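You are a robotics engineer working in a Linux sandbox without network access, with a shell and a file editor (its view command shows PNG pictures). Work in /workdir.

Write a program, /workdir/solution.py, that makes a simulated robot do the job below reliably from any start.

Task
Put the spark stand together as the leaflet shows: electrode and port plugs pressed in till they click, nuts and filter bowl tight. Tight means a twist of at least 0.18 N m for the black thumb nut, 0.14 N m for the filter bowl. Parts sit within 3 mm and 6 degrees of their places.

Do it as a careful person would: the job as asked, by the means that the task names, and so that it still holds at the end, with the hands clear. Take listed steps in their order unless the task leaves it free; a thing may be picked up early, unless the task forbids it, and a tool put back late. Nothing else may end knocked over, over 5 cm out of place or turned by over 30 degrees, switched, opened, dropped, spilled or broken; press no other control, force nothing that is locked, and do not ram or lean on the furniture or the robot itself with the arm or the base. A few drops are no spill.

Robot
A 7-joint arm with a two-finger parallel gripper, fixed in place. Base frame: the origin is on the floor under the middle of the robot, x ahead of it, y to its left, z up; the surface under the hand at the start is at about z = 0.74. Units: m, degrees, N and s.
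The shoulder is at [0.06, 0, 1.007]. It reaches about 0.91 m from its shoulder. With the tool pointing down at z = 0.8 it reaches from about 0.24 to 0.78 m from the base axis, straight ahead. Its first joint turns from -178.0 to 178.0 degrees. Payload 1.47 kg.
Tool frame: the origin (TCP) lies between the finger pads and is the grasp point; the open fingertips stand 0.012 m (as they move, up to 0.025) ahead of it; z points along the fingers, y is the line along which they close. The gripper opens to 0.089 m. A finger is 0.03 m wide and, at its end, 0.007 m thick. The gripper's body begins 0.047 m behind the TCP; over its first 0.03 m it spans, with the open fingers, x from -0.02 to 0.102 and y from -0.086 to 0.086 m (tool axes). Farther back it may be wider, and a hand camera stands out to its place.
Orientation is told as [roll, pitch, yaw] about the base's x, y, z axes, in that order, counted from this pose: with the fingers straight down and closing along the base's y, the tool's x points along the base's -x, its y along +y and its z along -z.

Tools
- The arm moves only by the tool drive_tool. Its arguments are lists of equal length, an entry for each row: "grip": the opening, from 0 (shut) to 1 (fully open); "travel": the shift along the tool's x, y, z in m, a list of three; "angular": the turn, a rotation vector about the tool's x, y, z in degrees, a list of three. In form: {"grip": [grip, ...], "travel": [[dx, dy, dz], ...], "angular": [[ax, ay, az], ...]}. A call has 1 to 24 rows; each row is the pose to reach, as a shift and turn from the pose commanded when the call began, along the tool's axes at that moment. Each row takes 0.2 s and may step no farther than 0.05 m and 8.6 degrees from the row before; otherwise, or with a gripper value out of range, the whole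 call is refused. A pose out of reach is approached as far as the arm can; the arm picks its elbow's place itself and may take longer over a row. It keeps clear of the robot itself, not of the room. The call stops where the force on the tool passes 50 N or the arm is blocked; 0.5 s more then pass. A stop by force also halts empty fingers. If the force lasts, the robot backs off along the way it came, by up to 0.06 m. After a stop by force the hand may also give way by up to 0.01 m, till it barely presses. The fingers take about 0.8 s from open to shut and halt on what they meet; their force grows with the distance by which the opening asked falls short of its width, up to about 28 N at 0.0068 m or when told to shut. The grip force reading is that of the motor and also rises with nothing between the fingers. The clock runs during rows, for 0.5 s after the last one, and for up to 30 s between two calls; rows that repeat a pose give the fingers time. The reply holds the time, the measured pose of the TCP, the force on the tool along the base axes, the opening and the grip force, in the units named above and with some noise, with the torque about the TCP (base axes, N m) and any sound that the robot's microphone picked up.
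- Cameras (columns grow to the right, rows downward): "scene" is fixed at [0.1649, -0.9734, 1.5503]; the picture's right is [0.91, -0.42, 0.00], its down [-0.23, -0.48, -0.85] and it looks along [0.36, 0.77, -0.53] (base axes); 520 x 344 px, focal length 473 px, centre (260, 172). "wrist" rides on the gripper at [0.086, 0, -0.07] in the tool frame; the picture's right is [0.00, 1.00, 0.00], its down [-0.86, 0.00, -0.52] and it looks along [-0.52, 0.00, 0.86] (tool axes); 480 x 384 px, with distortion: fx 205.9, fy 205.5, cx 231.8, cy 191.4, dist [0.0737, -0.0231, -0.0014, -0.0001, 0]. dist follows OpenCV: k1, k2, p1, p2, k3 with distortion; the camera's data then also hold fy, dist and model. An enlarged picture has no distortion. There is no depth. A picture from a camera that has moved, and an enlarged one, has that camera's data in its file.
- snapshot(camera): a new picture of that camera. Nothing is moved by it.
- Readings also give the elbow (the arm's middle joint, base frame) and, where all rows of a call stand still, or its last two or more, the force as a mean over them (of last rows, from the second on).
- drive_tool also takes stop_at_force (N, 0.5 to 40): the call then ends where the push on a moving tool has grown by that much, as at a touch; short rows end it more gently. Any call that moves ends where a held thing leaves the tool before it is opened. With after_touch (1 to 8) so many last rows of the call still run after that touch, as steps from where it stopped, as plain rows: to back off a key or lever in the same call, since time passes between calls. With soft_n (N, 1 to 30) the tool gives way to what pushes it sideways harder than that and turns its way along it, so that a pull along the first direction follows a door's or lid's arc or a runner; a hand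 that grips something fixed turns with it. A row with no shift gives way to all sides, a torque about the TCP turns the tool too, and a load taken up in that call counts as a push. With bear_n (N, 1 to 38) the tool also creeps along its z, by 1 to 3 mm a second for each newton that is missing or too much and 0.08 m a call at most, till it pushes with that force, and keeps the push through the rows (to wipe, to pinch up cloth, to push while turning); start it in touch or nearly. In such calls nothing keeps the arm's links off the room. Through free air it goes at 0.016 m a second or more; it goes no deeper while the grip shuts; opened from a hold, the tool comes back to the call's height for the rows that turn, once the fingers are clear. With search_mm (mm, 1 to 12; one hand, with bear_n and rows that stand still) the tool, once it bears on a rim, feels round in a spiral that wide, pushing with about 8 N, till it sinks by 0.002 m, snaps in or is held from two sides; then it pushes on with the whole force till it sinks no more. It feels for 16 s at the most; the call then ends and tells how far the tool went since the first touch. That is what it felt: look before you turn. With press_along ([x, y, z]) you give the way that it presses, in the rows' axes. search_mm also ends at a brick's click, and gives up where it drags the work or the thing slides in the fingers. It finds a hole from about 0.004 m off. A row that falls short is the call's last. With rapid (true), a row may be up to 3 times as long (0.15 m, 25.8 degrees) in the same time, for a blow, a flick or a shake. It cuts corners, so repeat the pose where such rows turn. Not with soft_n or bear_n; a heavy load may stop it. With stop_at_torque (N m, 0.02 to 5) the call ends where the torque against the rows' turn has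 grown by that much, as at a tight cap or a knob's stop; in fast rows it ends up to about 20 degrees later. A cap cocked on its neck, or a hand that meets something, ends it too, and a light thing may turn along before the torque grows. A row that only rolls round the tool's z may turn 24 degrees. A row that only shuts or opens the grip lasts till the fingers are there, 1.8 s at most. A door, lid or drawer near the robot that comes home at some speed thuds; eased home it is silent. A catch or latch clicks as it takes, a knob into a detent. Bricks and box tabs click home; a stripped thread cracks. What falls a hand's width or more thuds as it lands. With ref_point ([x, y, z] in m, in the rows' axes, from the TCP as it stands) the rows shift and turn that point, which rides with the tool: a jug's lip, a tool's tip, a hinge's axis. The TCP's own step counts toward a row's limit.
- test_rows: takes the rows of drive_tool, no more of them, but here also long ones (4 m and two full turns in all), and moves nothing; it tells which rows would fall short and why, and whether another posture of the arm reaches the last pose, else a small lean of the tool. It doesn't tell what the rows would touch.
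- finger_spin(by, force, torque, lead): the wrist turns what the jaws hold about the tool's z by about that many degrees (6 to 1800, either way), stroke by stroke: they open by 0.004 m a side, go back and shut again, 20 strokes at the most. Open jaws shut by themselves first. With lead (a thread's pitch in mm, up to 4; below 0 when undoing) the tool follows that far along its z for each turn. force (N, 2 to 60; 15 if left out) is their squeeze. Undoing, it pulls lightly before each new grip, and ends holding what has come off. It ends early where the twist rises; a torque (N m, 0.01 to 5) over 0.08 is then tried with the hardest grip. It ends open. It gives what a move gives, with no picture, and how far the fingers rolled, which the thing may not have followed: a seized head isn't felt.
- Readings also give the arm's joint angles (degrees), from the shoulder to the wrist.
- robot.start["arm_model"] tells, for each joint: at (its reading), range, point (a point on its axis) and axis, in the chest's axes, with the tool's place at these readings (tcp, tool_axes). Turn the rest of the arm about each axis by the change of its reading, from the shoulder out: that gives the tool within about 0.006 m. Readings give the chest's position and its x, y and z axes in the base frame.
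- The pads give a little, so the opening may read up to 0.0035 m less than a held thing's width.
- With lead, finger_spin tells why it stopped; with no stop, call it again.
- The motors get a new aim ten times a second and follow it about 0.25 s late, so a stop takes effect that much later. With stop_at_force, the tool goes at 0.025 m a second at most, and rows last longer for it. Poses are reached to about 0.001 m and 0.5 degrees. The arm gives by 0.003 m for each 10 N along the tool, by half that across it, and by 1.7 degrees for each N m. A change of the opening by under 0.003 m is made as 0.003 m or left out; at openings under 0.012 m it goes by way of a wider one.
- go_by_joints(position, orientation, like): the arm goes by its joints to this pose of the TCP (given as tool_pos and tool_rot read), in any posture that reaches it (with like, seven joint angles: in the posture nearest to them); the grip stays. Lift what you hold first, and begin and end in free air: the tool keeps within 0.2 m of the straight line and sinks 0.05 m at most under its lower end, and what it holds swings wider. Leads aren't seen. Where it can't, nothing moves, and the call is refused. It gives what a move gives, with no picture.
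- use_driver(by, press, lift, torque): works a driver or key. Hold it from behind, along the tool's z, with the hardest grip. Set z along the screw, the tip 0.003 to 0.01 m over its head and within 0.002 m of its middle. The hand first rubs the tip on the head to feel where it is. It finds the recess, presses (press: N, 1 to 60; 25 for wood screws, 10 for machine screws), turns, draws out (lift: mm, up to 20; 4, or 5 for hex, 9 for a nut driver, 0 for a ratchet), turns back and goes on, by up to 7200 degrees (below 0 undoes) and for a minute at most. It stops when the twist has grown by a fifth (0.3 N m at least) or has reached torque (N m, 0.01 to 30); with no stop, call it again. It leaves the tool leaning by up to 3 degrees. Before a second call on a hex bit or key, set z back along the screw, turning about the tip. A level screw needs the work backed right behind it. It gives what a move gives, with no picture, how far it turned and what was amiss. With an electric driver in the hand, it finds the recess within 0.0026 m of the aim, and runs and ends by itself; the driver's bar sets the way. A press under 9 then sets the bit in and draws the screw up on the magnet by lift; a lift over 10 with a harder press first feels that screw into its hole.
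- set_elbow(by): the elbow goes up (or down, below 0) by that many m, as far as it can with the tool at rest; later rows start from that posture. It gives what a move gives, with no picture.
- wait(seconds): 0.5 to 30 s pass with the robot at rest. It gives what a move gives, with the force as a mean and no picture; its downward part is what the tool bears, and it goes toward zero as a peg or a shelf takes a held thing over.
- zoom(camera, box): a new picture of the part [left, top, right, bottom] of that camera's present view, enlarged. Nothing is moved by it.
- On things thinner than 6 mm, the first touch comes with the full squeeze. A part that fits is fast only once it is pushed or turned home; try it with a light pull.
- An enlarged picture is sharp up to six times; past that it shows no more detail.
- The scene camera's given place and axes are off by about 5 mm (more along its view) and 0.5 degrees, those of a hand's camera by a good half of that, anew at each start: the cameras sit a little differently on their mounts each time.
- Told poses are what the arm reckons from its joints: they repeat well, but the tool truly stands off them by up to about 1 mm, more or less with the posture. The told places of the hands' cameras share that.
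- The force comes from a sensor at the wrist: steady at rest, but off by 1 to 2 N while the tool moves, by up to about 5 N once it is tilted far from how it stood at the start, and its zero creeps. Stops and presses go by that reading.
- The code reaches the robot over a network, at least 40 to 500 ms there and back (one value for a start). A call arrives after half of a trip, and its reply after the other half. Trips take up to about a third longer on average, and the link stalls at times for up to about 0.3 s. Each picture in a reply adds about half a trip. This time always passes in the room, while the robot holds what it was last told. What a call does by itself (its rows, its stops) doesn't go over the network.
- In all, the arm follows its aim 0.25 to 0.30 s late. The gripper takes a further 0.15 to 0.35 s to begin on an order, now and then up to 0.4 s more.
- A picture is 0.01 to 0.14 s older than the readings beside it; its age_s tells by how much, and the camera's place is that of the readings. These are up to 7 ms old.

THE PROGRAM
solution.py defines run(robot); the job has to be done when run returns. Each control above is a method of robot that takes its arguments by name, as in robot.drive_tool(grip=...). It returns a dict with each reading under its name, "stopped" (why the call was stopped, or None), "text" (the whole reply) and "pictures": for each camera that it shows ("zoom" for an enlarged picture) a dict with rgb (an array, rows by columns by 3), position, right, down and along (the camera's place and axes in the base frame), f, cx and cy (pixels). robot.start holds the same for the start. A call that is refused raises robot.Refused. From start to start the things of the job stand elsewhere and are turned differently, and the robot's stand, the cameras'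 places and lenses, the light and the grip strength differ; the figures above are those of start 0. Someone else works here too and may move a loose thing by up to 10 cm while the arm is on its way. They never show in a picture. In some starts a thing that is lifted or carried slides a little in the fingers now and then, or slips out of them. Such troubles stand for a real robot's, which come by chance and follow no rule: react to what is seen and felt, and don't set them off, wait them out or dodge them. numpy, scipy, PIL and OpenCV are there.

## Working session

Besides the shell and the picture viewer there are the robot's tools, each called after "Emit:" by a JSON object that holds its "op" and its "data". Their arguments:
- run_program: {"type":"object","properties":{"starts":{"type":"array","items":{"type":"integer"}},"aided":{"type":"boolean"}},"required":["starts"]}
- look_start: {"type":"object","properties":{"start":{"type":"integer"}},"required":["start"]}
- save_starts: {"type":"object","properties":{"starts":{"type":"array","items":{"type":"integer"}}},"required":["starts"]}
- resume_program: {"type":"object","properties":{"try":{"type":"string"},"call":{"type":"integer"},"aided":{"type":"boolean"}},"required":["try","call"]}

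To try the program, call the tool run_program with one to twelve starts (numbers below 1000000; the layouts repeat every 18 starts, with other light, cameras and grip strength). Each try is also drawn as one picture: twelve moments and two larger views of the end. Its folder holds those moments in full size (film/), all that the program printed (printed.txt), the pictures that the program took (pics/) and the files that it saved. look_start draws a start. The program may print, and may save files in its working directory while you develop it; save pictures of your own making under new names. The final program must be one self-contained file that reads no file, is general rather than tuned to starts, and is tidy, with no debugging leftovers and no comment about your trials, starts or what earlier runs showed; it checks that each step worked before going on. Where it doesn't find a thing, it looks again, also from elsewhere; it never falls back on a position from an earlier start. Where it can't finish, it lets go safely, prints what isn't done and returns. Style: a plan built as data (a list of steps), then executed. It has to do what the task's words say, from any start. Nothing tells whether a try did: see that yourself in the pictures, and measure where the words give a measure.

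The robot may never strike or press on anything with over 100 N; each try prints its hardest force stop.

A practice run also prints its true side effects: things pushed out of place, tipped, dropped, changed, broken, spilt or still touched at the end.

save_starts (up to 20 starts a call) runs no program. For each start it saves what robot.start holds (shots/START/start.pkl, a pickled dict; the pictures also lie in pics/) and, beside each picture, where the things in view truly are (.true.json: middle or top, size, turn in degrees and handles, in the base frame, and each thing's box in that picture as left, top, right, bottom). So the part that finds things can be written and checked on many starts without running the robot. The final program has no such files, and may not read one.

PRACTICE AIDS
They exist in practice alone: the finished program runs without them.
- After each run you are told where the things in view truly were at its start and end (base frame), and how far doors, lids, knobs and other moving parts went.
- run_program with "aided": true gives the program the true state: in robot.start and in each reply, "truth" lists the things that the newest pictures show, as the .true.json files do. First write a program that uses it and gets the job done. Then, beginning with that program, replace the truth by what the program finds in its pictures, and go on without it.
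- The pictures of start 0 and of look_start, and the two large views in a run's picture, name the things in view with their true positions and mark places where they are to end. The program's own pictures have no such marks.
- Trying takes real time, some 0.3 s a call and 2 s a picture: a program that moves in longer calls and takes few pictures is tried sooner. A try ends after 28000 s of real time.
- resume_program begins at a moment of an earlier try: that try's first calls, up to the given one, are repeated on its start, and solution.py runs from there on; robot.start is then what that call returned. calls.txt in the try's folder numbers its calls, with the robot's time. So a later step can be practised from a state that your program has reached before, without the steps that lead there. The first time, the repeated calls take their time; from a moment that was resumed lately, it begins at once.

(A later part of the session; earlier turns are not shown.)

```bash
cd /workdir; cat src/00_head.py src/50_arm.py src/60_bench.py
```

```text
"""Puts the spark stand together as its leaflet shows."""

import contextlib
import functools
import itertools
import math
from dataclasses import dataclass, replace

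import cv2
import numpy as np
from scipy.ndimage import maximum_filter1d
from scipy.spatial.transform import Rotation

# ---------------------------------------------------------------------------
# The arm and the room it moves in.
# ---------------------------------------------------------------------------

OUT_OF_REACH = "out of reach"


class Setback(Exception):
    """Something did not go as meant; the step is looked at and tried afresh."""


class Relief:
    """Height map of the table and of what stands on it."""

    CELL, BORDER = 1.5, 90.0

    def __init__(self, things, table):
        pieces = [carry(place, piece) for shape, place in things for piece in shape.pieces]
        spread = np.vstack(pieces or [np.zeros((1, 3))])[:, :2]
        self.origin = spread.min(0) - self.BORDER
        columns, rows = ((spread.max(0) + self.BORDER - self.origin) / self.CELL).astype(int)
        heights = np.full((rows, columns), table, np.float32)
        for piece in sorted(pieces, key=lambda p: p[:, 2].max()):
            cells = np.rint((piece[:, :2] - self.origin) / self.CELL).astype(np.int32)
            cv2.fillConvexPoly(heights, cv2.convexHull(cells), float(piece[:, 2].max()))
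        self.table, self.grown = table, {0: heights}

    def height(self, points, margin=0):
        """The height of the highest thing within the margin of each point."""
        if margin not in self.grown:
            size = 2 * round(margin / self.CELL) + 1
            form = cv2.MORPH_ELLIPSE if margin < 20 else cv2.MORPH_RECT
            self.grown[margin] = cv2.dilate(self.grown[0], cv2.getStructuringElement(form, (size, size)))
        heights = self.grown[margin]
        cells = np.rint((points[..., :2] - self.origin) / self.CELL).astype(int)
        return heights[cells[..., 1].clip(0, heights.shape[0] - 1), cells[..., 0].clip(0, heights.shape[1] - 1)]

    def level_round(self, spot):
        """The height of the ground close round a spot, whatever peg or stud stands on the spot itself."""
        return float(np.median(self.height(spot + 12.5 * np.array([heading(a) for a in range(0, 360, 40)]))))

    def hides(self, points, eye):
        """Which of the points the map hides from the eye."""
        rays = points[:, None] + unit(eye - points)[:, None] * np.arange(2.0, 90.0, 2.5)[:, None]
        return (rays[..., 2] < self.height(rays) - 0.5).any(1)

    def headroom(self, tools, points, margin, floor=0.0):
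        """For each tool pose, by how much points that ride on the tool stay over the map and a floor."""
        result = []
        for tool in tools:
            placed = carry(tool, points)
            result.append((placed[:, 2] - np.maximum(self.height(placed, margin), floor)).min())
        return np.array(result)

    def elbow_room(self, tool, points):
        """How far points on the tool stay from things beside them (coarsely); 0 if they touch."""
        placed, room = carry(tool, points), 0
        for margin in (1.5, 3, 6, 10):
            if (placed[:, 2] - self.height(placed, margin)).min() < 0.9:
                break
            room = margin
        return room


class Kinematics:
    """The arm's joints, for telling which poses it takes with ease."""

    LOW = np.array([-165.0, -100, -165, 40, -160, -85, -162])
    HIGH = np.array([165.0, 100, 165, 170, 160, 160, 162])

    def __init__(self, start):
        model = start["arm_model"]
        chest = pose(np.multiply(start["chest position"], 1000), np.transpose(start["chest axes"]))
        self.readings = np.array(model["at"])
        self.pivots = carry(chest, np.multiply(model["point"], 1000))
        self.axes = unit(model["axis"]) @ chest[:3, :3].T
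        self.tool = chest @ pose(np.multiply(model["tcp"], 1000), squared_up(np.transpose(model["tool_axes"])))
        self.shoulder = self.pivots[0]

    def forward(self, joints):
        """Tool poses, joint pivots and joint axes for many sets of joint angles."""
        count = len(joints)
        rotation, offset = np.tile(np.eye(3), (count, 1, 1)), np.zeros((count, 3))
        pivots, axes = np.zeros((2, count, 7, 3))
        for j in range(7):
            axes[:, j] = rotation @ self.axes[j]
            pivots[:, j] = rotation @ self.pivots[j] + offset
            step = Rotation.from_rotvec(axes[:, j] * (joints[:, j, None] - self.readings[j]), degrees=True)
            rotation = step.as_matrix() @ rotation
            offset = step.apply(offset - pivots[:, j]) + pivots[:, j]
        tools = np.tile(np.eye(4), (count, 1, 1))
        tools[:, :3, :3] = rotation @ self.tool[:3, :3]
        tools[:, :3, 3] = rotation @ self.tool[:3, 3] + offset
        return tools, pivots, axes

    def solve(self, goals):
        """Elbow-up joint angles for each goal, the pivots, and the degrees left to the nearest limit."""
        goals = np.asarray(goals)
        joints = np.tile([0.0, 25, 0, 90, 0, 65, 0], (len(goals), 1))
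        wrists = goals[:, :3, 3] - 200 * goals[:, :3, 2] - self.shoulder
        joints[:, 0] = np.degrees(np.arctan2(wrists[:, 1], wrists[:, 0]))
        joints[:, 6] = wrapped(180 + joints[:, 0] - [yaw_and_tilt(goal)[0] for goal in goals])
        free = [0, 1, 3, 4, 5, 6]
        for _ in range(25):
            tools, pivots, axes = self.forward(joints)
            twist = Rotation.from_matrix(goals[:, :3, :3] @ tools[:, :3, :3].transpose(0, 2, 1)).as_rotvec()
            error = np.c_[goals[:, :3, 3] - tools[:, :3, 3], 300 * twist]
            miss = np.linalg.norm(error, axis=1)
            if miss.max() < 0.5:
                break
            slope = np.concatenate([np.cross(axes, tools[:, None, :3, 3] - pivots), 300 * axes], 2)[:, free]
            damped = slope @ slope.transpose(0, 2, 1) + np.eye(6) * (100 + 30 * miss)[:, None, None]
            joints[:, free] += np.degrees(np.linalg.solve(damped, slope @ error[..., None])[..., 0]).clip(-25, 25)
            joints[:, 3] = np.maximum(joints[:, 3], 28)
        joints[:, 6] = wrapped(joints[:, 6])
        slack = np.minimum(joints - self.LOW, self.HIGH - joints)
        slack[miss > 2] = -99
        return joints, pivots, slack


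def squared_up(matrix):
    u, _, v = np.linalg.svd(matrix)
    return u @ v


def yaw_and_tilt(tool):
    """Splits the tool's attitude into a yaw and a tilt (a rotation vector in the yawed frame)."""
    attitude = tool[:3, :3] @ TOOL_DOWN
    tilt = swing(Z, attitude[:, 2])
    yaw = bearing((tilt.T @ attitude)[:, 0])
    return yaw, turn(-yaw * Z) @ turn_of(tilt)


def between(start, goal, share):
    rotation = turn(turn_of(start[:3, :3].T @ goal[:3, :3]) * share)
    return pose(start[:3, 3] + share * (goal[:3, 3] - start[:3, 3]), start[:3, :3] @ rotation)


def straight(start, goal, step=40.0):
    count = max(norm(goal[:3, 3] - start[:3, 3]) / step, norm(turn_of(inverse(start) @ goal)) / 7.5)
    count = max(1, math.ceil(count))
    return [between(start, goal, (i + 1) / count) for i in range(count)]


class Arm:
    """The robot's controls, in terms of poses."""

    def __init__(self, robot):
        self.robot = robot
        self.kinematics = Kinematics(robot.start)
        self.heard, self.trail = "", []
        self.take(robot.start)
        self.aim, self.checks = self.tool, 3
        self.grip = self.opening

    def take(self, reply):
        attitude = Rotation.from_euler("xyz", reply["tool_rot"], degrees=True).as_matrix()
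        self.tool = pose(np.multiply(reply["tool_pos"], 1000), attitude @ TOOL_DOWN)
        self.joints = np.array(reply["joint angles"])
        self.opening = reply["opening"] * 1000
        self.trail.append((self.tool[:3, 3], self.opening))
        self.force = np.array(reply.get("mean force", reply["wrist_force"]))
        self.torque = np.array(reply["torque"])
        self.heard += str(reply.get("heard") or "")
        return reply

    def follow(self, path, **options):
        """Drives through closely spaced poses; tells why it stopped early, if it did."""
        for first in range(0, len(path), 24):
            rows = [inverse(self.aim) @ goal for goal in path[first:first + 24]]
            reply = self.take(self.robot.drive_tool(
                grip=[min(self.grip / FULL_OPENING, 1.0)] * len(rows),
                travel=[(row[:3, 3] / 1000).tolist() for row in rows],
                angular=[turn_of(row).tolist() for row in rows], **options))
            last = path[first + len(rows) - 1]
            self.aim = pose(last[:3, 3], squared_up(last[:3, :3]))
            stop = reply["stopped"] or (OUT_OF_REACH if OUT_OF_REACH in reply["text"] else None)
            if stop or "bear_n" in options:
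                self.lose_aim()
            if stop:
                return stop
        return None

    def line(self, goal, step=40.0, **options):
        return self.follow(straight(self.aim, goal, step), **options)

    def glide(self, goal):
        """Goes straight to the goal and stays till the arm has come to rest."""
        return self.follow(straight(self.aim, goal) + [goal] * 2)

    def bear(self, force, rows=8, **options):
        """Pushes straight down with a force."""
        down = self.aim[:3, :3].T @ -Z
        return self.follow([self.aim] * rows, bear_n=force, press_along=down.tolist(), **options)

        self.grip = opening
        return self.follow([self.aim] * 2)

    def spin(self, degrees, pitch, torque):
        """Turns what stands between the fingers along its thread, that far or until the twist rises."""
        sense, left = math.copysign(1, degrees), abs(degrees)
        for _ in range(6):
            if left < 6:
                break
            reply = self.take(self.robot.finger_spin(by=sense * min(left, 1800), force=15, torque=torque,
                                                     lead=sense * pitch))
            self.lose_aim()
            self.grip = self.opening
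            left = 0 if reply["stopped"] else left - abs(reply["fingers rolled"])

    def lose_aim(self):
        """The robot has changed its commanded pose by itself; the measured one stands in for it."""
        self.aim, self.checks = self.tool, 0

    def check_aim(self):
        """In free air the tool is where it was told to be, so its reading improves the aim."""
        self.checks += 1
        self.aim = between(self.aim, self.tool, max(1 / self.checks, 0.25))

    def line_up(self, goal, point=None):
        """Goes to the goal as nearly as the motors' whole millimetres allow.

        Given a point ahead of the tool, a slight tilt takes up what it is still off sideways.
        """
        reference = np.zeros(3) if point is None else point
        stop = self.glide(goal)
        for _ in range(3):
            miss = carry(goal, reference) - carry(self.tool, reference)
            if stop or abs(miss).max() < 0.7:
                break
            stop = self.glide(shifted(self.aim, np.where(abs(miss) > 0.6, np.rint(miss), 0)))
        miss = (carry(goal, reference) - carry(self.tool, reference)) * (1, 1, 0)
        if point is not None and not stop and norm(miss) > 0.25:
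            lever = self.tool[:3, :3] @ point
            tilt = np.degrees(np.cross(lever, miss) / (lever @ lever)).clip(-1, 1) * (1, 1, 0)
            stop = self.glide(nudged(self.aim, np.r_[0, 0, 0, tilt]))
        return stop

    def ease(self, tools, relief):
        """For each tool pose, its joint angles and how many degrees it is from being awkward."""
        joints, pivots, slack = self.kinematics.solve(tools)
        wrist = np.stack([pivots[:, 5], pivots[:, 6], (pivots[:, 3] + 3 * pivots[:, 5]) / 4], 1)
        low = (wrist[..., 2] - relief.height(wrist, 55)).min(1) < 70
        return joints, np.where(low, -99, slack.min(1))

    def routes(self, goal):
        """Level ways to the goal, as lists of poses: the direct one, then one nearer to the robot."""
        (yaw, tilt), (end_yaw, end_tilt) = yaw_and_tilt(self.aim), yaw_and_tilt(goal)
        start, end = self.aim[:3, 3], goal[:3, 3]
        joints = self.kinematics.solve([goal])[0][0]
        sweep = wrapped(bearing(end - self.kinematics.shoulder) - bearing(start - self.kinematics.shoulder))
        expected = yaw + sweep - (joints[6] - self.joints[6])
        end_yaw = expected + wrapped(end_yaw - expected)
        first, last = np.r_[start, yaw, tilt], np.r_[end, end_yaw, end_tilt]
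        level = np.r_[1, 1, 1, 1, 0, 0, 0]

        def drawn_in(stop):
            out = np.r_[stop[:2], 0.0]
            return np.r_[stop[:3] - unit(out) * (norm(out) - np.clip(norm(out), 420, 560)), stop[3:]] * level

        wide_swing = abs(end_yaw - yaw) > 60 and max(norm(tilt), norm(end_tilt)) > 30
        for stops in ([first, first * level, last * level, last] if wide_swing else [first, last],
                      [first, drawn_in(first), drawn_in(last), last]):
            route = [self.aim]
            for a, b in zip(stops, stops[1:]):
                count = math.ceil(max(norm((b - a)[:3]) / 35, norm((b - a)[3:]) / 7.5, 1))
                route += [pose(s[:3], turn(Z * s[3]) @ turn(s[4:]) @ TOOL_DOWN)
                          for s in np.linspace(a, b, count + 1)[1:]]
            yield route

    def way(self, goal, relief, load):
        """Poses that lead up, across and down to the goal, clear of any part that may have been moved."""
        body = np.vstack([hand_skin(round(self.opening)), *load])
        floors = (TALLEST_PART, 0) if norm(goal[:2, 3] - self.aim[:2, 3]) > 60 else (0,)
        choices = []
        for floor, route in itertools.product(floors, self.routes(goal)):
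            heights = np.array([p[2, 3] for p in route])
            needed = heights - relief.headroom(route, body, 18, relief.table + floor) + 16
            rising, falling = np.maximum.accumulate(needed), np.maximum.accumulate(needed[::-1])[::-1]
            heights = np.maximum(heights, maximum_filter1d(np.minimum(rising, falling), 7, mode="nearest"))
            route = [shifted(p, Z * (height - p[2, 3])) for p, height in zip(route, heights)]
            choices.append((self.kinematics.solve(route)[2][:, :6].min(), route))
            if choices[-1][0] > -1:
                break
        path, here = [], self.aim
        for there in max(choices, key=lambda choice: choice[0])[1] + [goal]:
            if not np.allclose(here, there, atol=1e-3):
                path += straight(here, there)
            here = there
        return path + [goal] * 2

    def twisted(self):
        """Whether the shoulder or the wrist has drifted far from the posture that the planning counts on."""
        drift = abs(self.joints - self.kinematics.solve([self.tool])[0][0])
        return drift[2] > 80 or drift[4] > 100

    def untwist(self):
        """Takes up the elbow-up posture anew, high over the near side of the table."""
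        ahead = bearing(self.tool[:3, 3])
        clear = pose(heading(ahead) * 480 + Z * (TABLE_HEIGHT + 330), hand_axes(ahead + 180))
        self.line(shifted(self.aim, Z * np.clip(clear[2, 3] - self.aim[2, 3], 0, 90)))
        self.line(pose(clear[:3, 3], self.aim[:3, :3]))
        self.take(self.robot.go_by_joints(
            position=(clear[:3, 3] / 1000).tolist(), orientation=[0.0, 0.0, wrapped(ahead + 180)],
            like=self.kinematics.solve([clear])[0][0].tolist()))
        self.lose_aim()
        note("untwist", self.joints.round())

    def travel(self, goal, relief, load=()):
        if not load and self.twisted():
            self.untwist()
        stop = self.follow(self.way(goal, relief, load))
        if stop == OUT_OF_REACH:
            self.untwist()
            stop = self.follow(self.way(goal, relief, load))
        if stop:
            raise Setback(f"the arm was stopped on its way: {stop}")
        self.check_aim()


# ---------------------------------------------------------------------------
# Looking round, and keeping track of what is where.
# ---------------------------------------------------------------------------

class Eye:
    """The hand's camera."""

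    def __init__(self, arm):
        self.arm = arm
        self.lens = arm.robot.start["pictures"]["wrist"]
        self.bracket = inverse(arm.tool) @ told_pose(self.lens)
        self.mount, self.cast = np.eye(4), None

    def picture(self, point=None, span=None):
        """The whole view, or an enlarged one that is span wide at the point."""
        height, width = self.lens["rgb"].shape[:2]
        box = np.array([0.0, 0.0, width, height])
        if point is not None:
            seen = carry(inverse(self.arm.tool @ self.bracket @ self.mount), point)
            centre = seen[:2] / seen[2] * self.lens["f"] + (self.lens["cx"], self.lens["cy"])
            size = box[2:] * np.clip(self.lens["f"] * span / seen[2] / width, 1 / 6, 1)
            corner = np.clip(centre - size / 2, 0, box[2:] - size)
            box = np.r_[corner, corner + size]
        picture = self.arm.robot.zoom(camera="wrist", box=box.tolist())["pictures"]["zoom"]
        if self.cast is None:
            self.cast = colour_cast(picture["rgb"])
        return View(picture, told_pose(picture) @ inverse(self.bracket), self.arm.opening, self.mount, self.cast)

    def stations(self, point, distance, relief):
        """Tool poses from which the point is in plain view, with their joint angles and a cost for each."""
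        tools, costs = [], []
        for yaw, lean, (across, up), stretch in itertools.product(
                range(0, 360, 30), (-15, 5, 30), ((0, -6), (-24, -14), (24, -14)), (1.0, 1.6)):
            attitude = hand_axes(bearing(point) + yaw, lean)
            ray = unit([math.tan(math.radians(across)), math.tan(math.radians(up)), 1])
            tools.append(pose(point - attitude @ carry(CAMERA_ON_TOOL, ray * distance * stretch), attitude))
            costs.append(60 * (stretch - 1) + 0.2 * abs(across) + 0.2 * abs(lean - 5))
        tools, costs = np.array(tools), np.array(costs)
        joints, ease = self.arm.ease(tools, relief)
        usable = ease > 4
        usable[usable] = relief.headroom(tools[usable], hand_skin(89), 18) > 20
        costs = costs + [40 * relief.hides(point[None] + 6 * Z, (tool @ CAMERA_ON_TOOL)[:3, 3])[0] for tool in tools]
        return tools[usable], joints[usable], costs[usable]

    def look(self, point, span, distance, relief, count, unlike=()):
        """Pictures of a point from well separated directions, the first of them from above."""
        tools, joints, costs = self.stations(point, distance, relief)
        if not len(tools):
            raise Setback("a spot cannot be looked at")
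        directions = unit((tools @ CAMERA_ON_TOOL)[:, :3, 3] - point)
        slants, views = np.degrees(np.arccos(directions[:, 2])), []
        for _ in range(count):
            earlier = [unit(view.eye - point) for view in [*unlike, *views]]
            if earlier:
                apart = np.degrees(np.arccos((directions @ np.transpose(earlier)).max(1).clip(-1, 1)))
                dislike = 3 * np.maximum(45 - apart, 0) + 2 * np.maximum(slants - 45, 0)
            else:
                dislike = 2 * np.maximum(slants - 10, 0)
            effort = 0.15 * abs(joints - self.arm.joints).max(1)
            self.arm.travel(tools[(costs + dislike + effort).argmin()], relief)
            views.append(self.picture(point, span))
        return views


class Bench:
    """What is known of the table and of the things on it."""

    def __init__(self, eye, wanted):
        self.eye, self.arm = eye, eye.arm
        self.wanted = list(wanted)      # the kinds of the parts that are still to be fitted
        self.base = None
        self.boards, self.leaflet = [], []
        self.loose, self.fitted = [], []
        self.mistaken = []
        self.overview, self.surveyed = None, False

    def assembly(self):
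        return [(part.kind.shape, self.base @ part.place) for part in self.fitted]

    def fixed(self):
        return [(BASE, self.base)] + self.boards + self.leaflet + self.assembly()

    def floor(self):
        """Relief of all that a loose part may lie on."""
        return Relief([(BASE, self.base)] + self.boards + self.assembly(), self.table)

    def relief(self, without=None):
        things = self.fixed() + [(part.kind.shape, part.place) for part in self.loose]
        return Relief([(shape, place) for shape, place in things
                       if without is None or not np.allclose(place, without.place)], self.table)

    @property
    def table(self):
        return self.base[2, 3]

    def rise_to_overview(self, direction):
        tall = Relief([], TABLE_HEIGHT + 160)
        self.arm.travel(pose(heading(direction) * 470 + Z * (TABLE_HEIGHT + 390), hand_axes(direction + 180, 28)), tall)
        self.overview = self.eye.picture()

    def find_fixed_things(self):
        """Finds the base, the boards and the leaflet from high above."""
        ahead = 0 if self.base is None else bearing(self.base[:3, 3])
        for aside in (0, 20, -20, 45, -45, 75, -75):
            self.rise_to_overview(ahead + aside)
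            base = find_base(self.overview, Relief(self.assembly(), TABLE_HEIGHT))
            if base is not None:
                break
        else:
            raise Setback("the base is not to be seen")
        if abs(wrapped(bearing(base[:3, 3]) - ahead - aside)) > 8:
            self.rise_to_overview(bearing(base[:3, 3]))
        self.base = base if self.base is None else pose(np.r_[base[:2, 3], self.table], base[:3, :3])
        self.boards = find_boards(self.overview, self.eye.picture)
        leaflet = find_leaflet(self.overview)
        if leaflet is None:
            leaflet = pose(base[:3, 3] + 140 * heading(bearing(base[:3, 3])), turn(Z * (bearing(base[:3, 3]) - 90)))
        self.leaflet = [(LEAFLET, leaflet)]

    def calibrate(self):
        """Looks at the base from all round, to learn just how the camera sits and where the base is."""
        middle, relief, views = self.base[:3, 3] + 30 * Z, self.relief(), []
        for yaw, lean, distance in ((180, 20, 250), (-100, -10, 230), (-35, 15, 210), (35, 0, 260), (100, 5, 210)):
            attitude = hand_axes(bearing(middle) + yaw, lean)
            tools = [pose(middle - attitude @ carry(CAMERA_ON_TOOL, unit((0, -0.14, 1)) * (distance + more)), attitude)
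                     for more in (0, 40, 80)]
            usable = (self.arm.ease(tools, relief)[1] > 0) & (relief.headroom(tools, hand_skin(89), 18) > 35)
            if usable.any():
                self.arm.travel(tools[usable.argmax()], relief)
                views.append(self.eye.picture(middle, 290))
        mount, base, support = calibrate(views, self.base, Relief(self.assembly(), self.table))
        if len(views) < 3 or support < 0.45:
            raise Setback("the base does not look as it should")
        self.eye.mount, self.base = mount, base
        self.overview.remount(mount)

    def plausible(self, part):
        """Whether a part could be there: not inside anything, and not in mid-air."""
        core = carry(part.place, part.kind.shape.middle + 0.6 * (part.kind.shape.points - part.kind.shape.middle))
        buried = np.any([shape.holds(carry(inverse(place), core)) for shape, place in self.fixed()], 0)
        mistaken = any(kind is part.kind and norm(spot - part.middle) < 10 for kind, spot in self.mistaken)
        foot = carry(part.place, part.kind.shape.points)[:, 2].min() - self.table
        return np.mean(buried) < 0.4 and -8 < foot < 100 and not mistaken

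    def sightings(self, kind, views):
        """All that could be a part of this kind in a pair of views."""
        floor, backdrop = self.floor(), Relief(self.leaflet, self.table)
        for first, view in enumerate(views):
            for pixel in blobs(kind, view, 7):
                if not backdrop.hides(view.ground(pixel, self.table + 12)[None], view.eye)[0]:
                    starts = guesses(kind, views[first:] + views[:first], pixel, floor)
                    part = best_fit([start for start in starts if self.plausible(start)][:3], views, floor)
                    if part and part.merit > 0.45 and self.plausible(part):
                        yield part

    def survey(self, spots, span=430):
        """Looks round the spots for loose parts; what is known of other places is kept."""
        for spot in spots:
            spot = np.r_[spot[:2], self.table + 20]
            views = self.eye.look(spot, span, 330, self.relief(), 2)
            found = [part for part in self.loose
                     if not all(view.shows(view.project(part.middle), 40) for view in views)]
            for kind in dict.fromkeys(self.wanted):
                found += self.sightings(kind, views)
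            self.loose = []
            for part in sorted(found, key=lambda part: -part.merit):
                apart = all(norm(part.middle - other.middle) > 0.4 * (min(part.kind.widths) + min(other.kind.widths))
                            for other in self.loose)
                if apart and len(self.known(part.kind)) < self.wanted.count(part.kind):
                    self.loose.append(part)

    def known(self, kind):
        return [part for part in self.loose if part.kind is kind]

    def examine(self, part):
        """Looks closely at a part; gives it as it now stands, or None if it is not there."""
        kind, relief = part.kind, self.relief()
        floor, cover = self.floor(), self.relief(without=part)
        span, views = 2 * kind.shape.reach + 60, []
        for count, enough in ((2, 0.72), (1, 0.62), (1, 0.5)):
            views += self.eye.look(part.middle, span, 170, relief, count, views)
            found = find_near(part, views, floor, cover)
            if found.merit < 0.35 or found.merit > enough:
                break
        self.loose.remove(part)
        if found.merit < 0.5 or not self.plausible(found):
            return None
        self.loose.append(found)
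        return found

    def search_spots(self, last_seen):
        """Lists of spots to look round for a missing part, each list farther afield than the one before."""
        base, ahead = self.base[:3, 3], bearing(self.base[:3, 3])
        if last_seen is not None:
            yield [last_seen]
        for _, place in self.boards:
            yield [place[:3, 3]]
        yield [base]
        for aside, out in ((0, 380), (35, 420), (-35, 420), (40, 680), (-40, 680), (15, 740), (-15, 740)):
            yield [heading(ahead + aside) * out]

    def locate(self, kind, last_seen=None):
        """A loose part of this kind, seen from close by just now."""
        searches = self.search_spots(last_seen)
        while True:
            for part in sorted(self.known(kind), key=lambda part: -part.merit):
                found = self.examine(part)
                if found:
                    return found
                self.mistaken.append((kind, part.middle))
                if last_seen is None:
                    last_seen = part.middle
                    searches = self.search_spots(last_seen)
            spots = next(searches, None)
            if spots is None:
                self.mistaken = []
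                raise Setback(f"the {kind.name} is not to be seen")
            self.survey(spots)

    def free_spots(self, near):
        """Spots of bare table to stand a part on, the handiest first."""
        cell = 10.0
        grid = level_grid(heading(bearing(self.base[:3, 3])) * 450, 400, cell, self.table)
        bare = (self.overview.overhead(["table"], grid)[0] > 0.3) & (self.relief().height(grid, 6) < self.table + 2)
        bare = cv2.morphologyEx(np.uint8(bare), cv2.MORPH_CLOSE, np.ones((2, 2)))
        room = cv2.distanceTransform(np.pad(bare, 1), cv2.DIST_L2, 5)[1:-1, 1:-1] * cell
        out = np.linalg.norm(grid[..., :2], axis=-1)
        cost = (0.15 * np.linalg.norm(grid - near, axis=-1) + abs(out - np.clip(out, 390, 520))
                + 3 * np.maximum(100 - room, 0) + 1e4 * (room < 45))
        spots = []
        while len(spots) < 4 and cost.min() < 1e4:
            spots.append(grid[np.unravel_index(cost.argmin(), cost.shape)])
            cost[np.linalg.norm(grid - spots[-1], axis=-1) < 110] = 1e4
        return spots
```

```bash
cd /workdir; cat src/70_grasps.py src/80_work.py src/85_threads.py; cat dev/log.py dev/x1.py dev/x10.py
```

```text
# ---------------------------------------------------------------------------
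# Choosing how to take a part so that it can also be set down.
# ---------------------------------------------------------------------------

@dataclass(frozen=True)
class Grasp:
    """A way to hold a part. Slant is the angle between the fingers and the part's axis."""

    held: np.ndarray        # the part's pose in the tool's frame
    width: float
    slant: float
    cost: float


@dataclass(frozen=True)
class Stance:
    """A pose of the hand at a part, with the opening that there is room for."""

    tool: np.ndarray
    opening: float
    cost: float


@functools.lru_cache(maxsize=None)
def grasps(kind, slant):
    """Grasps that close along the part's y, the best first."""
    width, found = kind.widths[-1], []
    attitude = turn(Y * slant) @ TOOL_DOWN
    heights = np.linspace(*kind.waist, 41)
    lines = heights[:, None] * Z + np.array([0] if kind.round else [0, -2.5, 2.5])[:, None, None] * X
    if slant == 0:
        tips = [(kind.tip + more) * Z for more in (0, 3, -3, 6, 9, 13)]
    else:
        step = 1.5 if np.ptp(kind.waist) < 20 or kind is SLIDE else 3.0
        tips = [x * X + z * Z for x in np.arange(-15, 15.1, step)
                for z in np.arange(kind.waist[0] - 6, kind.waist[1] + 9, step)]
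    for rank, tip in enumerate(tips):
        across, _, ahead = np.moveaxis((lines - tip) @ attitude, -1, 0)
        covered = max((abs(across) < PAD_WIDTH / 2 - 1) & (ahead < -0.4) & (ahead > -PAD_LENGTH), key=np.sum)
        contact = covered.mean() * np.ptp(kind.waist)
        held = inverse(pose(tip - attitude[:, 2] * fingertip(width), attitude))
        if contact >= min(5.5, 0.55 * np.ptp(kind.waist)) and carry(held, kind.shape.points)[:, 2].min() > -36:
            off_centre = abs(heights[covered].mean() - heights.mean()) + abs(tip[0]) / 5
            cost = 6 * rank if slant == 0 else 10 + 1.5 * max(20 - contact, 0) + 0.5 * off_centre
            found.append(Grasp(held, width, slant, cost))
    return sorted(found, key=lambda grasp: grasp.cost)


def equivalents(kind, place, step=15):
    """The poses in which a part looks the same as in this one, chosen so that its y is level."""
    places = [place]
    if kind.either_end and place[2, 2] < 0.3:
        places.append(place @ pose(kind.height * Z, turn(Y * 180)))
    result = []
    for place in places:
        spins = (0, 180)
        if kind.round:
            level = bearing(place[2, :2]) if abs(place[2, 2]) < 0.999 else 0.0
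            spins = level + (np.arange(0, 360, step) if abs(place[2, 2]) > 0.85 else
                             np.array([0, 180, 15, -15, 165, 195]))
        result += [place @ pose(axes=turn(Z * spin)) for spin in spins]
    return result


class Reach:
    """Rates poses of the hand at a part that may stand in any of several poses."""

    def __init__(self, arm, places, relief, gaps):
        self.arm, self.places, self.relief, self.gaps = arm, np.array(places), relief, gaps
        self.eased = {}

    def costs(self, grasp):
        """How awkward the arm is for each of the poses; all grasps of one slant are much alike in that."""
        if grasp.slant not in self.eased:
            tools = self.places @ inverse(grasp.held)
            costs = np.full(len(tools), np.inf)
            downward = tools[:, 2, 2] < -0.42
            if downward.any():
                joints, ease = self.arm.ease(tools[downward], self.relief)
                ease = np.minimum(ease, self.arm.ease(pose(45 * Z) @ tools[downward], self.relief)[1])
                lean = np.degrees(np.arccos(-tools[downward, 2, 2].clip(-1, 1)))
                costs[downward] = np.where(ease > -1, np.maximum(20 - ease, 0) + 0.04 * abs(joints[:, 6])
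                                           + 0.1 * lean + 40 * abs(tools[downward, 2, 1]), np.inf)
            self.eased[grasp.slant] = costs
        return self.eased[grasp.slant]

    def best(self, grasp):
        """The best stance for a grasp, or None."""
        costs, best = self.costs(grasp), None
        for index in np.argsort(costs):
            if costs[index] >= (best.cost if best else np.inf):
                break
            tool = self.places[index] @ inverse(grasp.held)
            if self.relief.elbow_room(tool, hand_skin(round(grasp.width))) == 0:
                continue
            for rank, gap in enumerate(self.gaps):
                opening = min(round(grasp.width + gap), 88)
                room = self.relief.elbow_room(tool, hand_skin(opening))
                cost = costs[index] + 8 * rank + 40 / max(room, 1e-6) - 4
                if room and (best is None or cost < best.cost):
                    best = Stance(tool, opening, cost)
        return best


def plan_move(kind, taking, setting, slants):
    """The best (grasp, stance to take it, stance to set it down) over the slants, or None."""
    best, lowest = None, np.inf
    for slant in slants:
        for grasp in grasps(kind, slant):
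            floor = grasp.cost + taking.costs(grasp).min()
            if floor >= lowest or floor + setting.costs(grasp).min() >= lowest:
                break
            take = taking.best(grasp)
            put = take and setting.best(grasp)
            if put and grasp.cost + take.cost + put.cost < lowest:
                best, lowest = (grasp, take, put), grasp.cost + take.cost + put.cost
    return best

# ---------------------------------------------------------------------------
# Handling the parts.
# ---------------------------------------------------------------------------

def both_ways(*slants):
    return tuple(dict.fromkeys(sign * slant for slant in slants for sign in (1, -1)))


# The slants of the fingers to try when a part goes into its seat, is stood up, or is laid down.
SLIGHT = both_ways(0, 15, 30)
SEATING = dict.fromkeys((NUT, SLIDE, BLUE_PLUG, RED_PLUG), both_ways(0, 15, 30, 45, 55, 62))
TURNING = both_ways(0, 20, 35, 45, 52, 58, 64)
LAYING = both_ways(90, 70, 110, 125, 135, 145, 55, 35)


def upright_at(spot):
    return [pose(spot, turn(Z * yaw)) for yaw in range(0, 360, 15)]


def lying_at(kind, spot):
    """Poses of a part that lies across the arm's reach, where the hand can lean either way."""
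    return [resting(kind, turn(Z * (bearing(spot) + yaw)) @ turn(Y * tilt), spot, spot[2])
            for yaw in (90, -90) for tilt in (90, -90)]


class Hand:
    """Takes parts, carries them and sets them down."""

    def __init__(self, bench):
        self.bench, self.arm, self.eye = bench, bench.arm, bench.eye
        self.kind = self.held = self.width = None
        self.slants_used = []

    def trusted(self, slants):
        """The slants but those that have been tried twice on this part already."""
        return [slant for slant in slants if slant == 0 or self.slants_used.count(slant) < 2]

    def load(self):
        return [carry(self.held, self.kind.shape.points)] if self.kind else []

    def rise(self, height):
        """Goes straight up by at least this much."""
        level = self.arm.tool[2, 3] + height
        for _ in range(2):
            if self.arm.tool[2, 3] < level - 4:
                self.arm.glide(shifted(self.arm.aim, (level - self.arm.tool[2, 3]) * Z))
                self.arm.check_aim()

    def hover(self, part, stance):
        """Goes to where the open fingers are just over the part."""
        self.arm.grip = stance.opening
        top = carry(part.place, part.kind.shape.points)[:, 2].max()
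        tips = carry(stance.tool, hand_skin(stance.opening))[:, 2].min()
        self.arm.travel(shifted(stance.tool, Z * (top + 14 - tips)), self.bench.relief())

    def descend(self, goal):
        """Lowers the open fingers round a part, ready to stop at a touch."""
        if self.arm.line(goal, step=4, stop_at_force=6) and self.arm.tool[2, 3] > goal[2, 3] + 2:
            raise Setback("the fingers met something on their way down")
        self.arm.line_up(goal)

    def take(self, part, grasp, stance):
        """Goes over the part, checks that it is still there, grips it and lifts it."""
        arm, kind = self.arm, part.kind
        self.slants_used.append(grasp.slant)
        self.hover(part, stance)
        view = self.eye.picture(part.middle, 2 * kind.shape.reach + 40)
        again = refined(part, [view], self.bench.relief(without=part), sway=0.01, rise=0.05, rough=())
        note("recheck", (again.middle - part.middle).round(2), round(again.merit, 2))
        if again.merit < 0.35 or norm(again.middle - part.middle) > 3:
            raise Setback(f"the {kind.name} is not where it was")
        goal = shifted(stance.tool, (again.middle - part.middle) / 2)
        self.descend(goal)
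        arm.set_grip(0)
        if abs(arm.opening + 0.5 - grasp.width) > 3.5:
            arm.set_grip(stance.opening)
            raise Setback(f"the fingers did not close on the {kind.name}")
        self.held = inverse(arm.tool) @ goal @ grasp.held
        self.held[1, 3] = 0
        self.kind, self.width = kind, arm.opening
        arm.trail.clear()
        self.bench.loose.remove(part)
        self.rise(22)
        self.check_hold()

    def holding(self):
        return self.kind is not None and self.arm.opening > self.width - 3

    def lost_at(self):
        """Where the hand was when the part slipped out."""
        return next((at for at, opening in self.arm.trail if opening <= self.width - 3), self.arm.tool[:3, 3])

    def check_hold(self):
        if not self.holding():
            raise Setback(f"the {self.kind.name} slipped out")

    def see_held(self):
        """Measures how the part sits between the fingers."""
        self.check_hold()
        shape = self.kind.shape
        view = self.eye.picture(carry(self.arm.tool @ self.held, shape.middle), 2 * shape.reach + 24)
        keep("held", view, kind=self.kind.name, held=self.held)
        self.held = in_fingers(self.kind, self.held, view, self.bench.relief())

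    def tool_for(self, place, tool):
        """The tool pose, much like the given one, that brings the held part to a pose."""
        now = tool @ self.held
        axes = swing(now[:3, 2], place[:3, 2] * np.sign(now[:3, 2] @ place[:3, 2])) @ now[:3, :3]
        if not self.kind.round:
            axes = turn(Z * wrapped(bearing(place[:3, 1]) - bearing(axes[:, 1]), 180)) @ axes
        middle = self.kind.shape.middle
        return pose(carry(place, middle) - axes @ middle, axes) @ inverse(self.held)

    def let_go(self, opening):
        """Opens the fingers; gives the part as it should now stand."""
        part = Part(self.kind, self.arm.tool @ self.held, 1.0)
        self.bench.loose.append(part)
        self.kind = None
        self.arm.set_grip(opening)
        return part

    def set_down(self, grasp, stance):
        """Stands or lays the held part on the table."""
        arm = self.arm
        arm.travel(shifted(stance.tool, 18 * Z), self.bench.relief(), self.load())
        self.see_held()
        goal = self.tool_for(stance.tool @ grasp.held, stance.tool)
        arm.line(shifted(goal, 8 * Z))
        arm.line(shifted(goal, -9 * Z), step=1, stop_at_force=3)
        self.let_go(stance.opening)
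        self.rise(25)

    def put_aside(self):
        """Sets the held part down on the bare table in the grasp that it is in."""
        relief, grasp = self.bench.relief(), Grasp(self.held, self.width, 0, 0)
        for spot in self.bench.free_spots(self.arm.tool[:3, 3]):
            places = upright_at(spot + 5 * Z) + lying_at(self.kind, spot + 5 * Z)
            stance = Reach(self.arm, places, relief, (18,)).best(grasp)
            if stance:
                return self.set_down(grasp, stance)
        raise Setback(f"there is no room to put down the {self.kind.name}")

    def plan_turning(self, part, taking, relief):
        """A move that stands the part up on the bare table, or else lays it down where that is easier."""
        kind, spots = part.kind, self.bench.free_spots(part.middle)
        choices = [(upright_at(spot), TURNING) for spot in spots if kind.shape is not PLUG_SHAPE]
        choices += [(lying_at(kind, spot + Z * drop), LAYING) for drop in (0, 5) for spot in spots[:2]
                    if kind.height > 10]
        for places, slants in choices:
            move = plan_move(kind, taking, Reach(self.arm, places, relief, (18,)), self.trusted(slants))
            if move:
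                return move
        raise Setback(f"the fingers cannot get at the {kind.name}")

# ---------------------------------------------------------------------------
# Tightening by feel.
# ---------------------------------------------------------------------------

class Knob:
    """A part that is on its thread. Its twist is read with the hand at rest, as turning fast adds drag."""

    STROKE = 44
    FACET = 45              # a nut has eight faces; where the fingers slip, they end on the next pair

    def __init__(self, hand, part, stance):
        self.hand, self.arm = hand, hand.arm
        self.part, self.stance = part, stance
        self.rolled, self.zero = 0, 0.0

    @contextlib.contextmanager
    def gripped(self):
        """Holds the part by the same faces as before, or ones like them, and lets go in any case."""
        arm = self.arm
        stance = replace(self.stance, tool=self.stance.tool @ pose(axes=turn(Z * (self.rolled % self.FACET))))
        self.hand.hover(self.part, stance)
        self.hand.descend(stance.tool)
        self.zero = arm.torque[2]
        try:
            arm.set_grip(0)
            if abs(arm.opening - self.part.kind.widths[0]) > 3.5:
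                raise Setback(f"the fingers did not close on the {self.part.kind.name}")
            arm.follow([arm.aim] * 4, soft_n=1)
            arm.lose_aim()
            yield
        finally:
            arm.set_grip(stance.opening)

    def nudge(self, degrees):
        """Turns a little; gives the twist that is then felt against that."""
        self.arm.follow([self.arm.aim @ pose(axes=turn(Z * degrees))] * 3)
        self.rolled += degrees
        return np.sign(degrees) * (self.arm.torque[2] - self.zero)

    def turn_up(self, twist):
        """Turns on for one stroke at most; tells whether the part has come to take the twist."""
        felt, end = [0.0, self.nudge(1)], self.rolled + self.STROKE
        while self.rolled < end:
            recent = max(felt[-2:])
            felt.append(self.nudge(1 if recent > 0.8 * twist else 2 if recent > 0.07 or len(felt) < 4 else 8))
            if min(felt[-2:]) > twist or felt[-1] > twist + 0.15:
                note("turned", twist, self.rolled, dev_total(self.part), round(self.arm.opening, 1), np.rint(np.array(felt[-6:]) * 100).astype(int), self.arm.heard)
                return True
        note("stroke", twist, self.rolled, dev_total(self.part), round(self.arm.opening, 1), np.rint(np.array(felt[-6:]) * 100).astype(int), self.arm.heard)
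        return False

    def stroke(self, twist):
        with self.gripped():
            return self.turn_up(twist)

    def holds(self, needed, twist):
        """Whether the part resists being undone with the needed twist; it is turned up again afterwards."""
        with self.gripped():
            felt, firm = [], False
            while len(felt) < 14 and not firm:
                felt.append(self.nudge(-1))
                firm = sum(value > needed + 0.02 for value in felt) >= 2
            self.turn_up(twist)
        note("hold", firm, np.rint(np.array(felt) * 100).astype(int))
        return firm

    def slacken(self):
        with self.gripped():
            for _ in range(11):
                self.nudge(-8)


# ---- dev only ----
import pickle, time, traceback
class Logged:
    def __init__(s, robot):
        s.r=robot; s.start=robot.start; s.Refused=robot.Refused; s.n=0; s.f=open('log.txt','w'); s.truth={}; s.note(robot.start); s.t0=time.time(); s.last=robot.start; s.pics={}
    def note(s,r):
        t=r.get('truth') or []
        t=t['things'] if isinstance(t,dict) else t
        s.now=t
        for x in t: s.truth[x['name']]=x
    def say(s,*a):
        print(*a,file=s.f,flush=True)
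    def __getattr__(s,name):
        def call(**k):
            try: r=getattr(s.r,name)(**k)
            except s.Refused as e:
                s.say('REFUSED',name,e); raise
            s.n+=1; s.note(r)
            opt={a:(np.round(b,3).tolist() if not isinstance(b,str) else b) for a,b in k.items() if a not in('grip','travel','angular')}
            if 'grip' in k: opt=dict(n=len(k['grip']),g=round(k['grip'][-1]*88.9,1),d=np.round(np.array(k['travel'][-1])*1000,1).tolist(),**opt)
            if 'tool_pos' in r and name not in('zoom','snapshot'):
                s.last=r
                ex={a:b for a,b in r.items() if b is not None and not a.startswith('stopped in') and a not in('text','clock','tool_pos','tool_rot','wrist_force','mean force','torque','opening','gripper_force','joint angles','elbow',"joints allow a turn about the tool's z of",'chest position','chest axes','truth','pictures')}
                s.say(f"{s.n} {r['clock']} {name[:5]} {opt} -> {np.round(np.array(r['tool_pos'])*1000,1).tolist()} {r['tool_rot']} F{r.get('mean force',r['wrist_force'])} T{r['torque']} o{r['opening']*1000:.1f} g{r['gripper_force']} q{[round(a) for a in r['joint angles']]}",str(ex or '').replace('the force on the tool changed by as much as was asked; the commanded pose now lies on the row\'s line, as far along as the tool got','touch'))
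            else: s.say(s.n,name,opt)
            return r
        return call
KEPT=[]
def keep(tag,view,**k):
    KEPT.append(dict(tag=tag,pic=dict(rgb=view.rgb,f=view.focal,cx=view.centre[0]+.5,cy=view.centre[1]+.5,position=view.told[:3,3]/1000,right=view.told[:3,0],down=view.told[:3,1],along=view.told[:3,2]),tool=view.tool,opening=view.opening,mount=inverse(view.told)@view.camera,n=LOG.n,**k))
def note(*a): LOG.say('#',*a)
TOT={}
def dev_total(part,expect=0):
    t=[t for t in LOG.now if part.kind.name==t['name'] and norm(np.array(t['centre'][:2])*1000-part.place[:2,3])<8]
    if not t: return '?'
    key=[k for k in TOT if norm(np.array(k)-part.place[:2,3])<8]; y=t[0]['yaw']
    if not key: TOT[tuple(part.place[:2,3])]=(0,y); return 0
    tot,p=TOT[key[0]]; tot+=expect+wrapped(p-y-expect); TOT[key[0]]=(tot,y)
    return round(tot-(2160 if part.kind is NUT else 1080))
_run=run
def run(robot):
    global LOG
    LOG=Logged(robot)
    import builtins
    def quiet(*a):
        if 'Done:' not in str(a[0]): builtins.print(*a)
    globals()['print']=lambda *a,**k: builtins.print(*a,**k) if k else quiet(*a)
    try: _run(LOG)
    except Exception: print(traceback.format_exc()[-300:]); note(traceback.format_exc())
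    note('END',LOG.last['clock'],round(time.process_time()))
    pickle.dump(KEPT,open('kept.pkl','wb'))
_tighten=Fitter.tighten; ZOOMS=[]; FORCED=[]
def _zoom(self):
    c=LOG.start['pictures']['scene']; d=carry(self.bench.base,(*BORE,60))/1000-np.array(c['position']); z=d@c['along']
    p=np.array([d@c['right'],d@c['down']])/z*c['f']+(c['cx'],c['cy']); w=np.array([43,28.5])
    self.hand.rise(40)
    try: ZOOMS.append((LOG.zoom(camera='scene',box=[*(p-w),*(p+w)])['pictures']['zoom']['rgb'],z*1000/c['f']*86/520))
    except Exception as e: note('nozoom',e)
    pickle.dump(ZOOMS,open('zooms.pkl','wb'))
def tighten(self,step):
    if len(step.fits)==2: _zoom(self)
    _tighten(self,step)
    if len(step.fits)==2:
        _zoom(self)
        if not FORCED and round(LOG.start['joint angles'][1]*10)%3==0: FORCED.append(1); self.arm.heard+='pop'; note('FORCED')
Fitter.tighten=tighten
_press=Fitter.press_home
def press(self,step,part):
    if FORCED and step.kind is ELECTRODE: self.arm.heard+='snap'
    _press(self,step,part)
Fitter.press_home=press
_run=run
def run(robot):
    global LOG
    LOG=Logged(robot)
    import builtins
    def quiet(*a):
        if 'Done:' not in str(a[0]): builtins.print(*a)
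    globals()['print']=lambda *a,**k: builtins.print(*a,**k) if k else quiet(*a)
    try: _run(LOG)
    except Exception: print(traceback.format_exc()[-300:]); note(traceback.format_exc())
    note('END',LOG.last['clock'],round(time.process_time()))
    pickle.dump(KEPT,open('kept.pkl','wb'))
```

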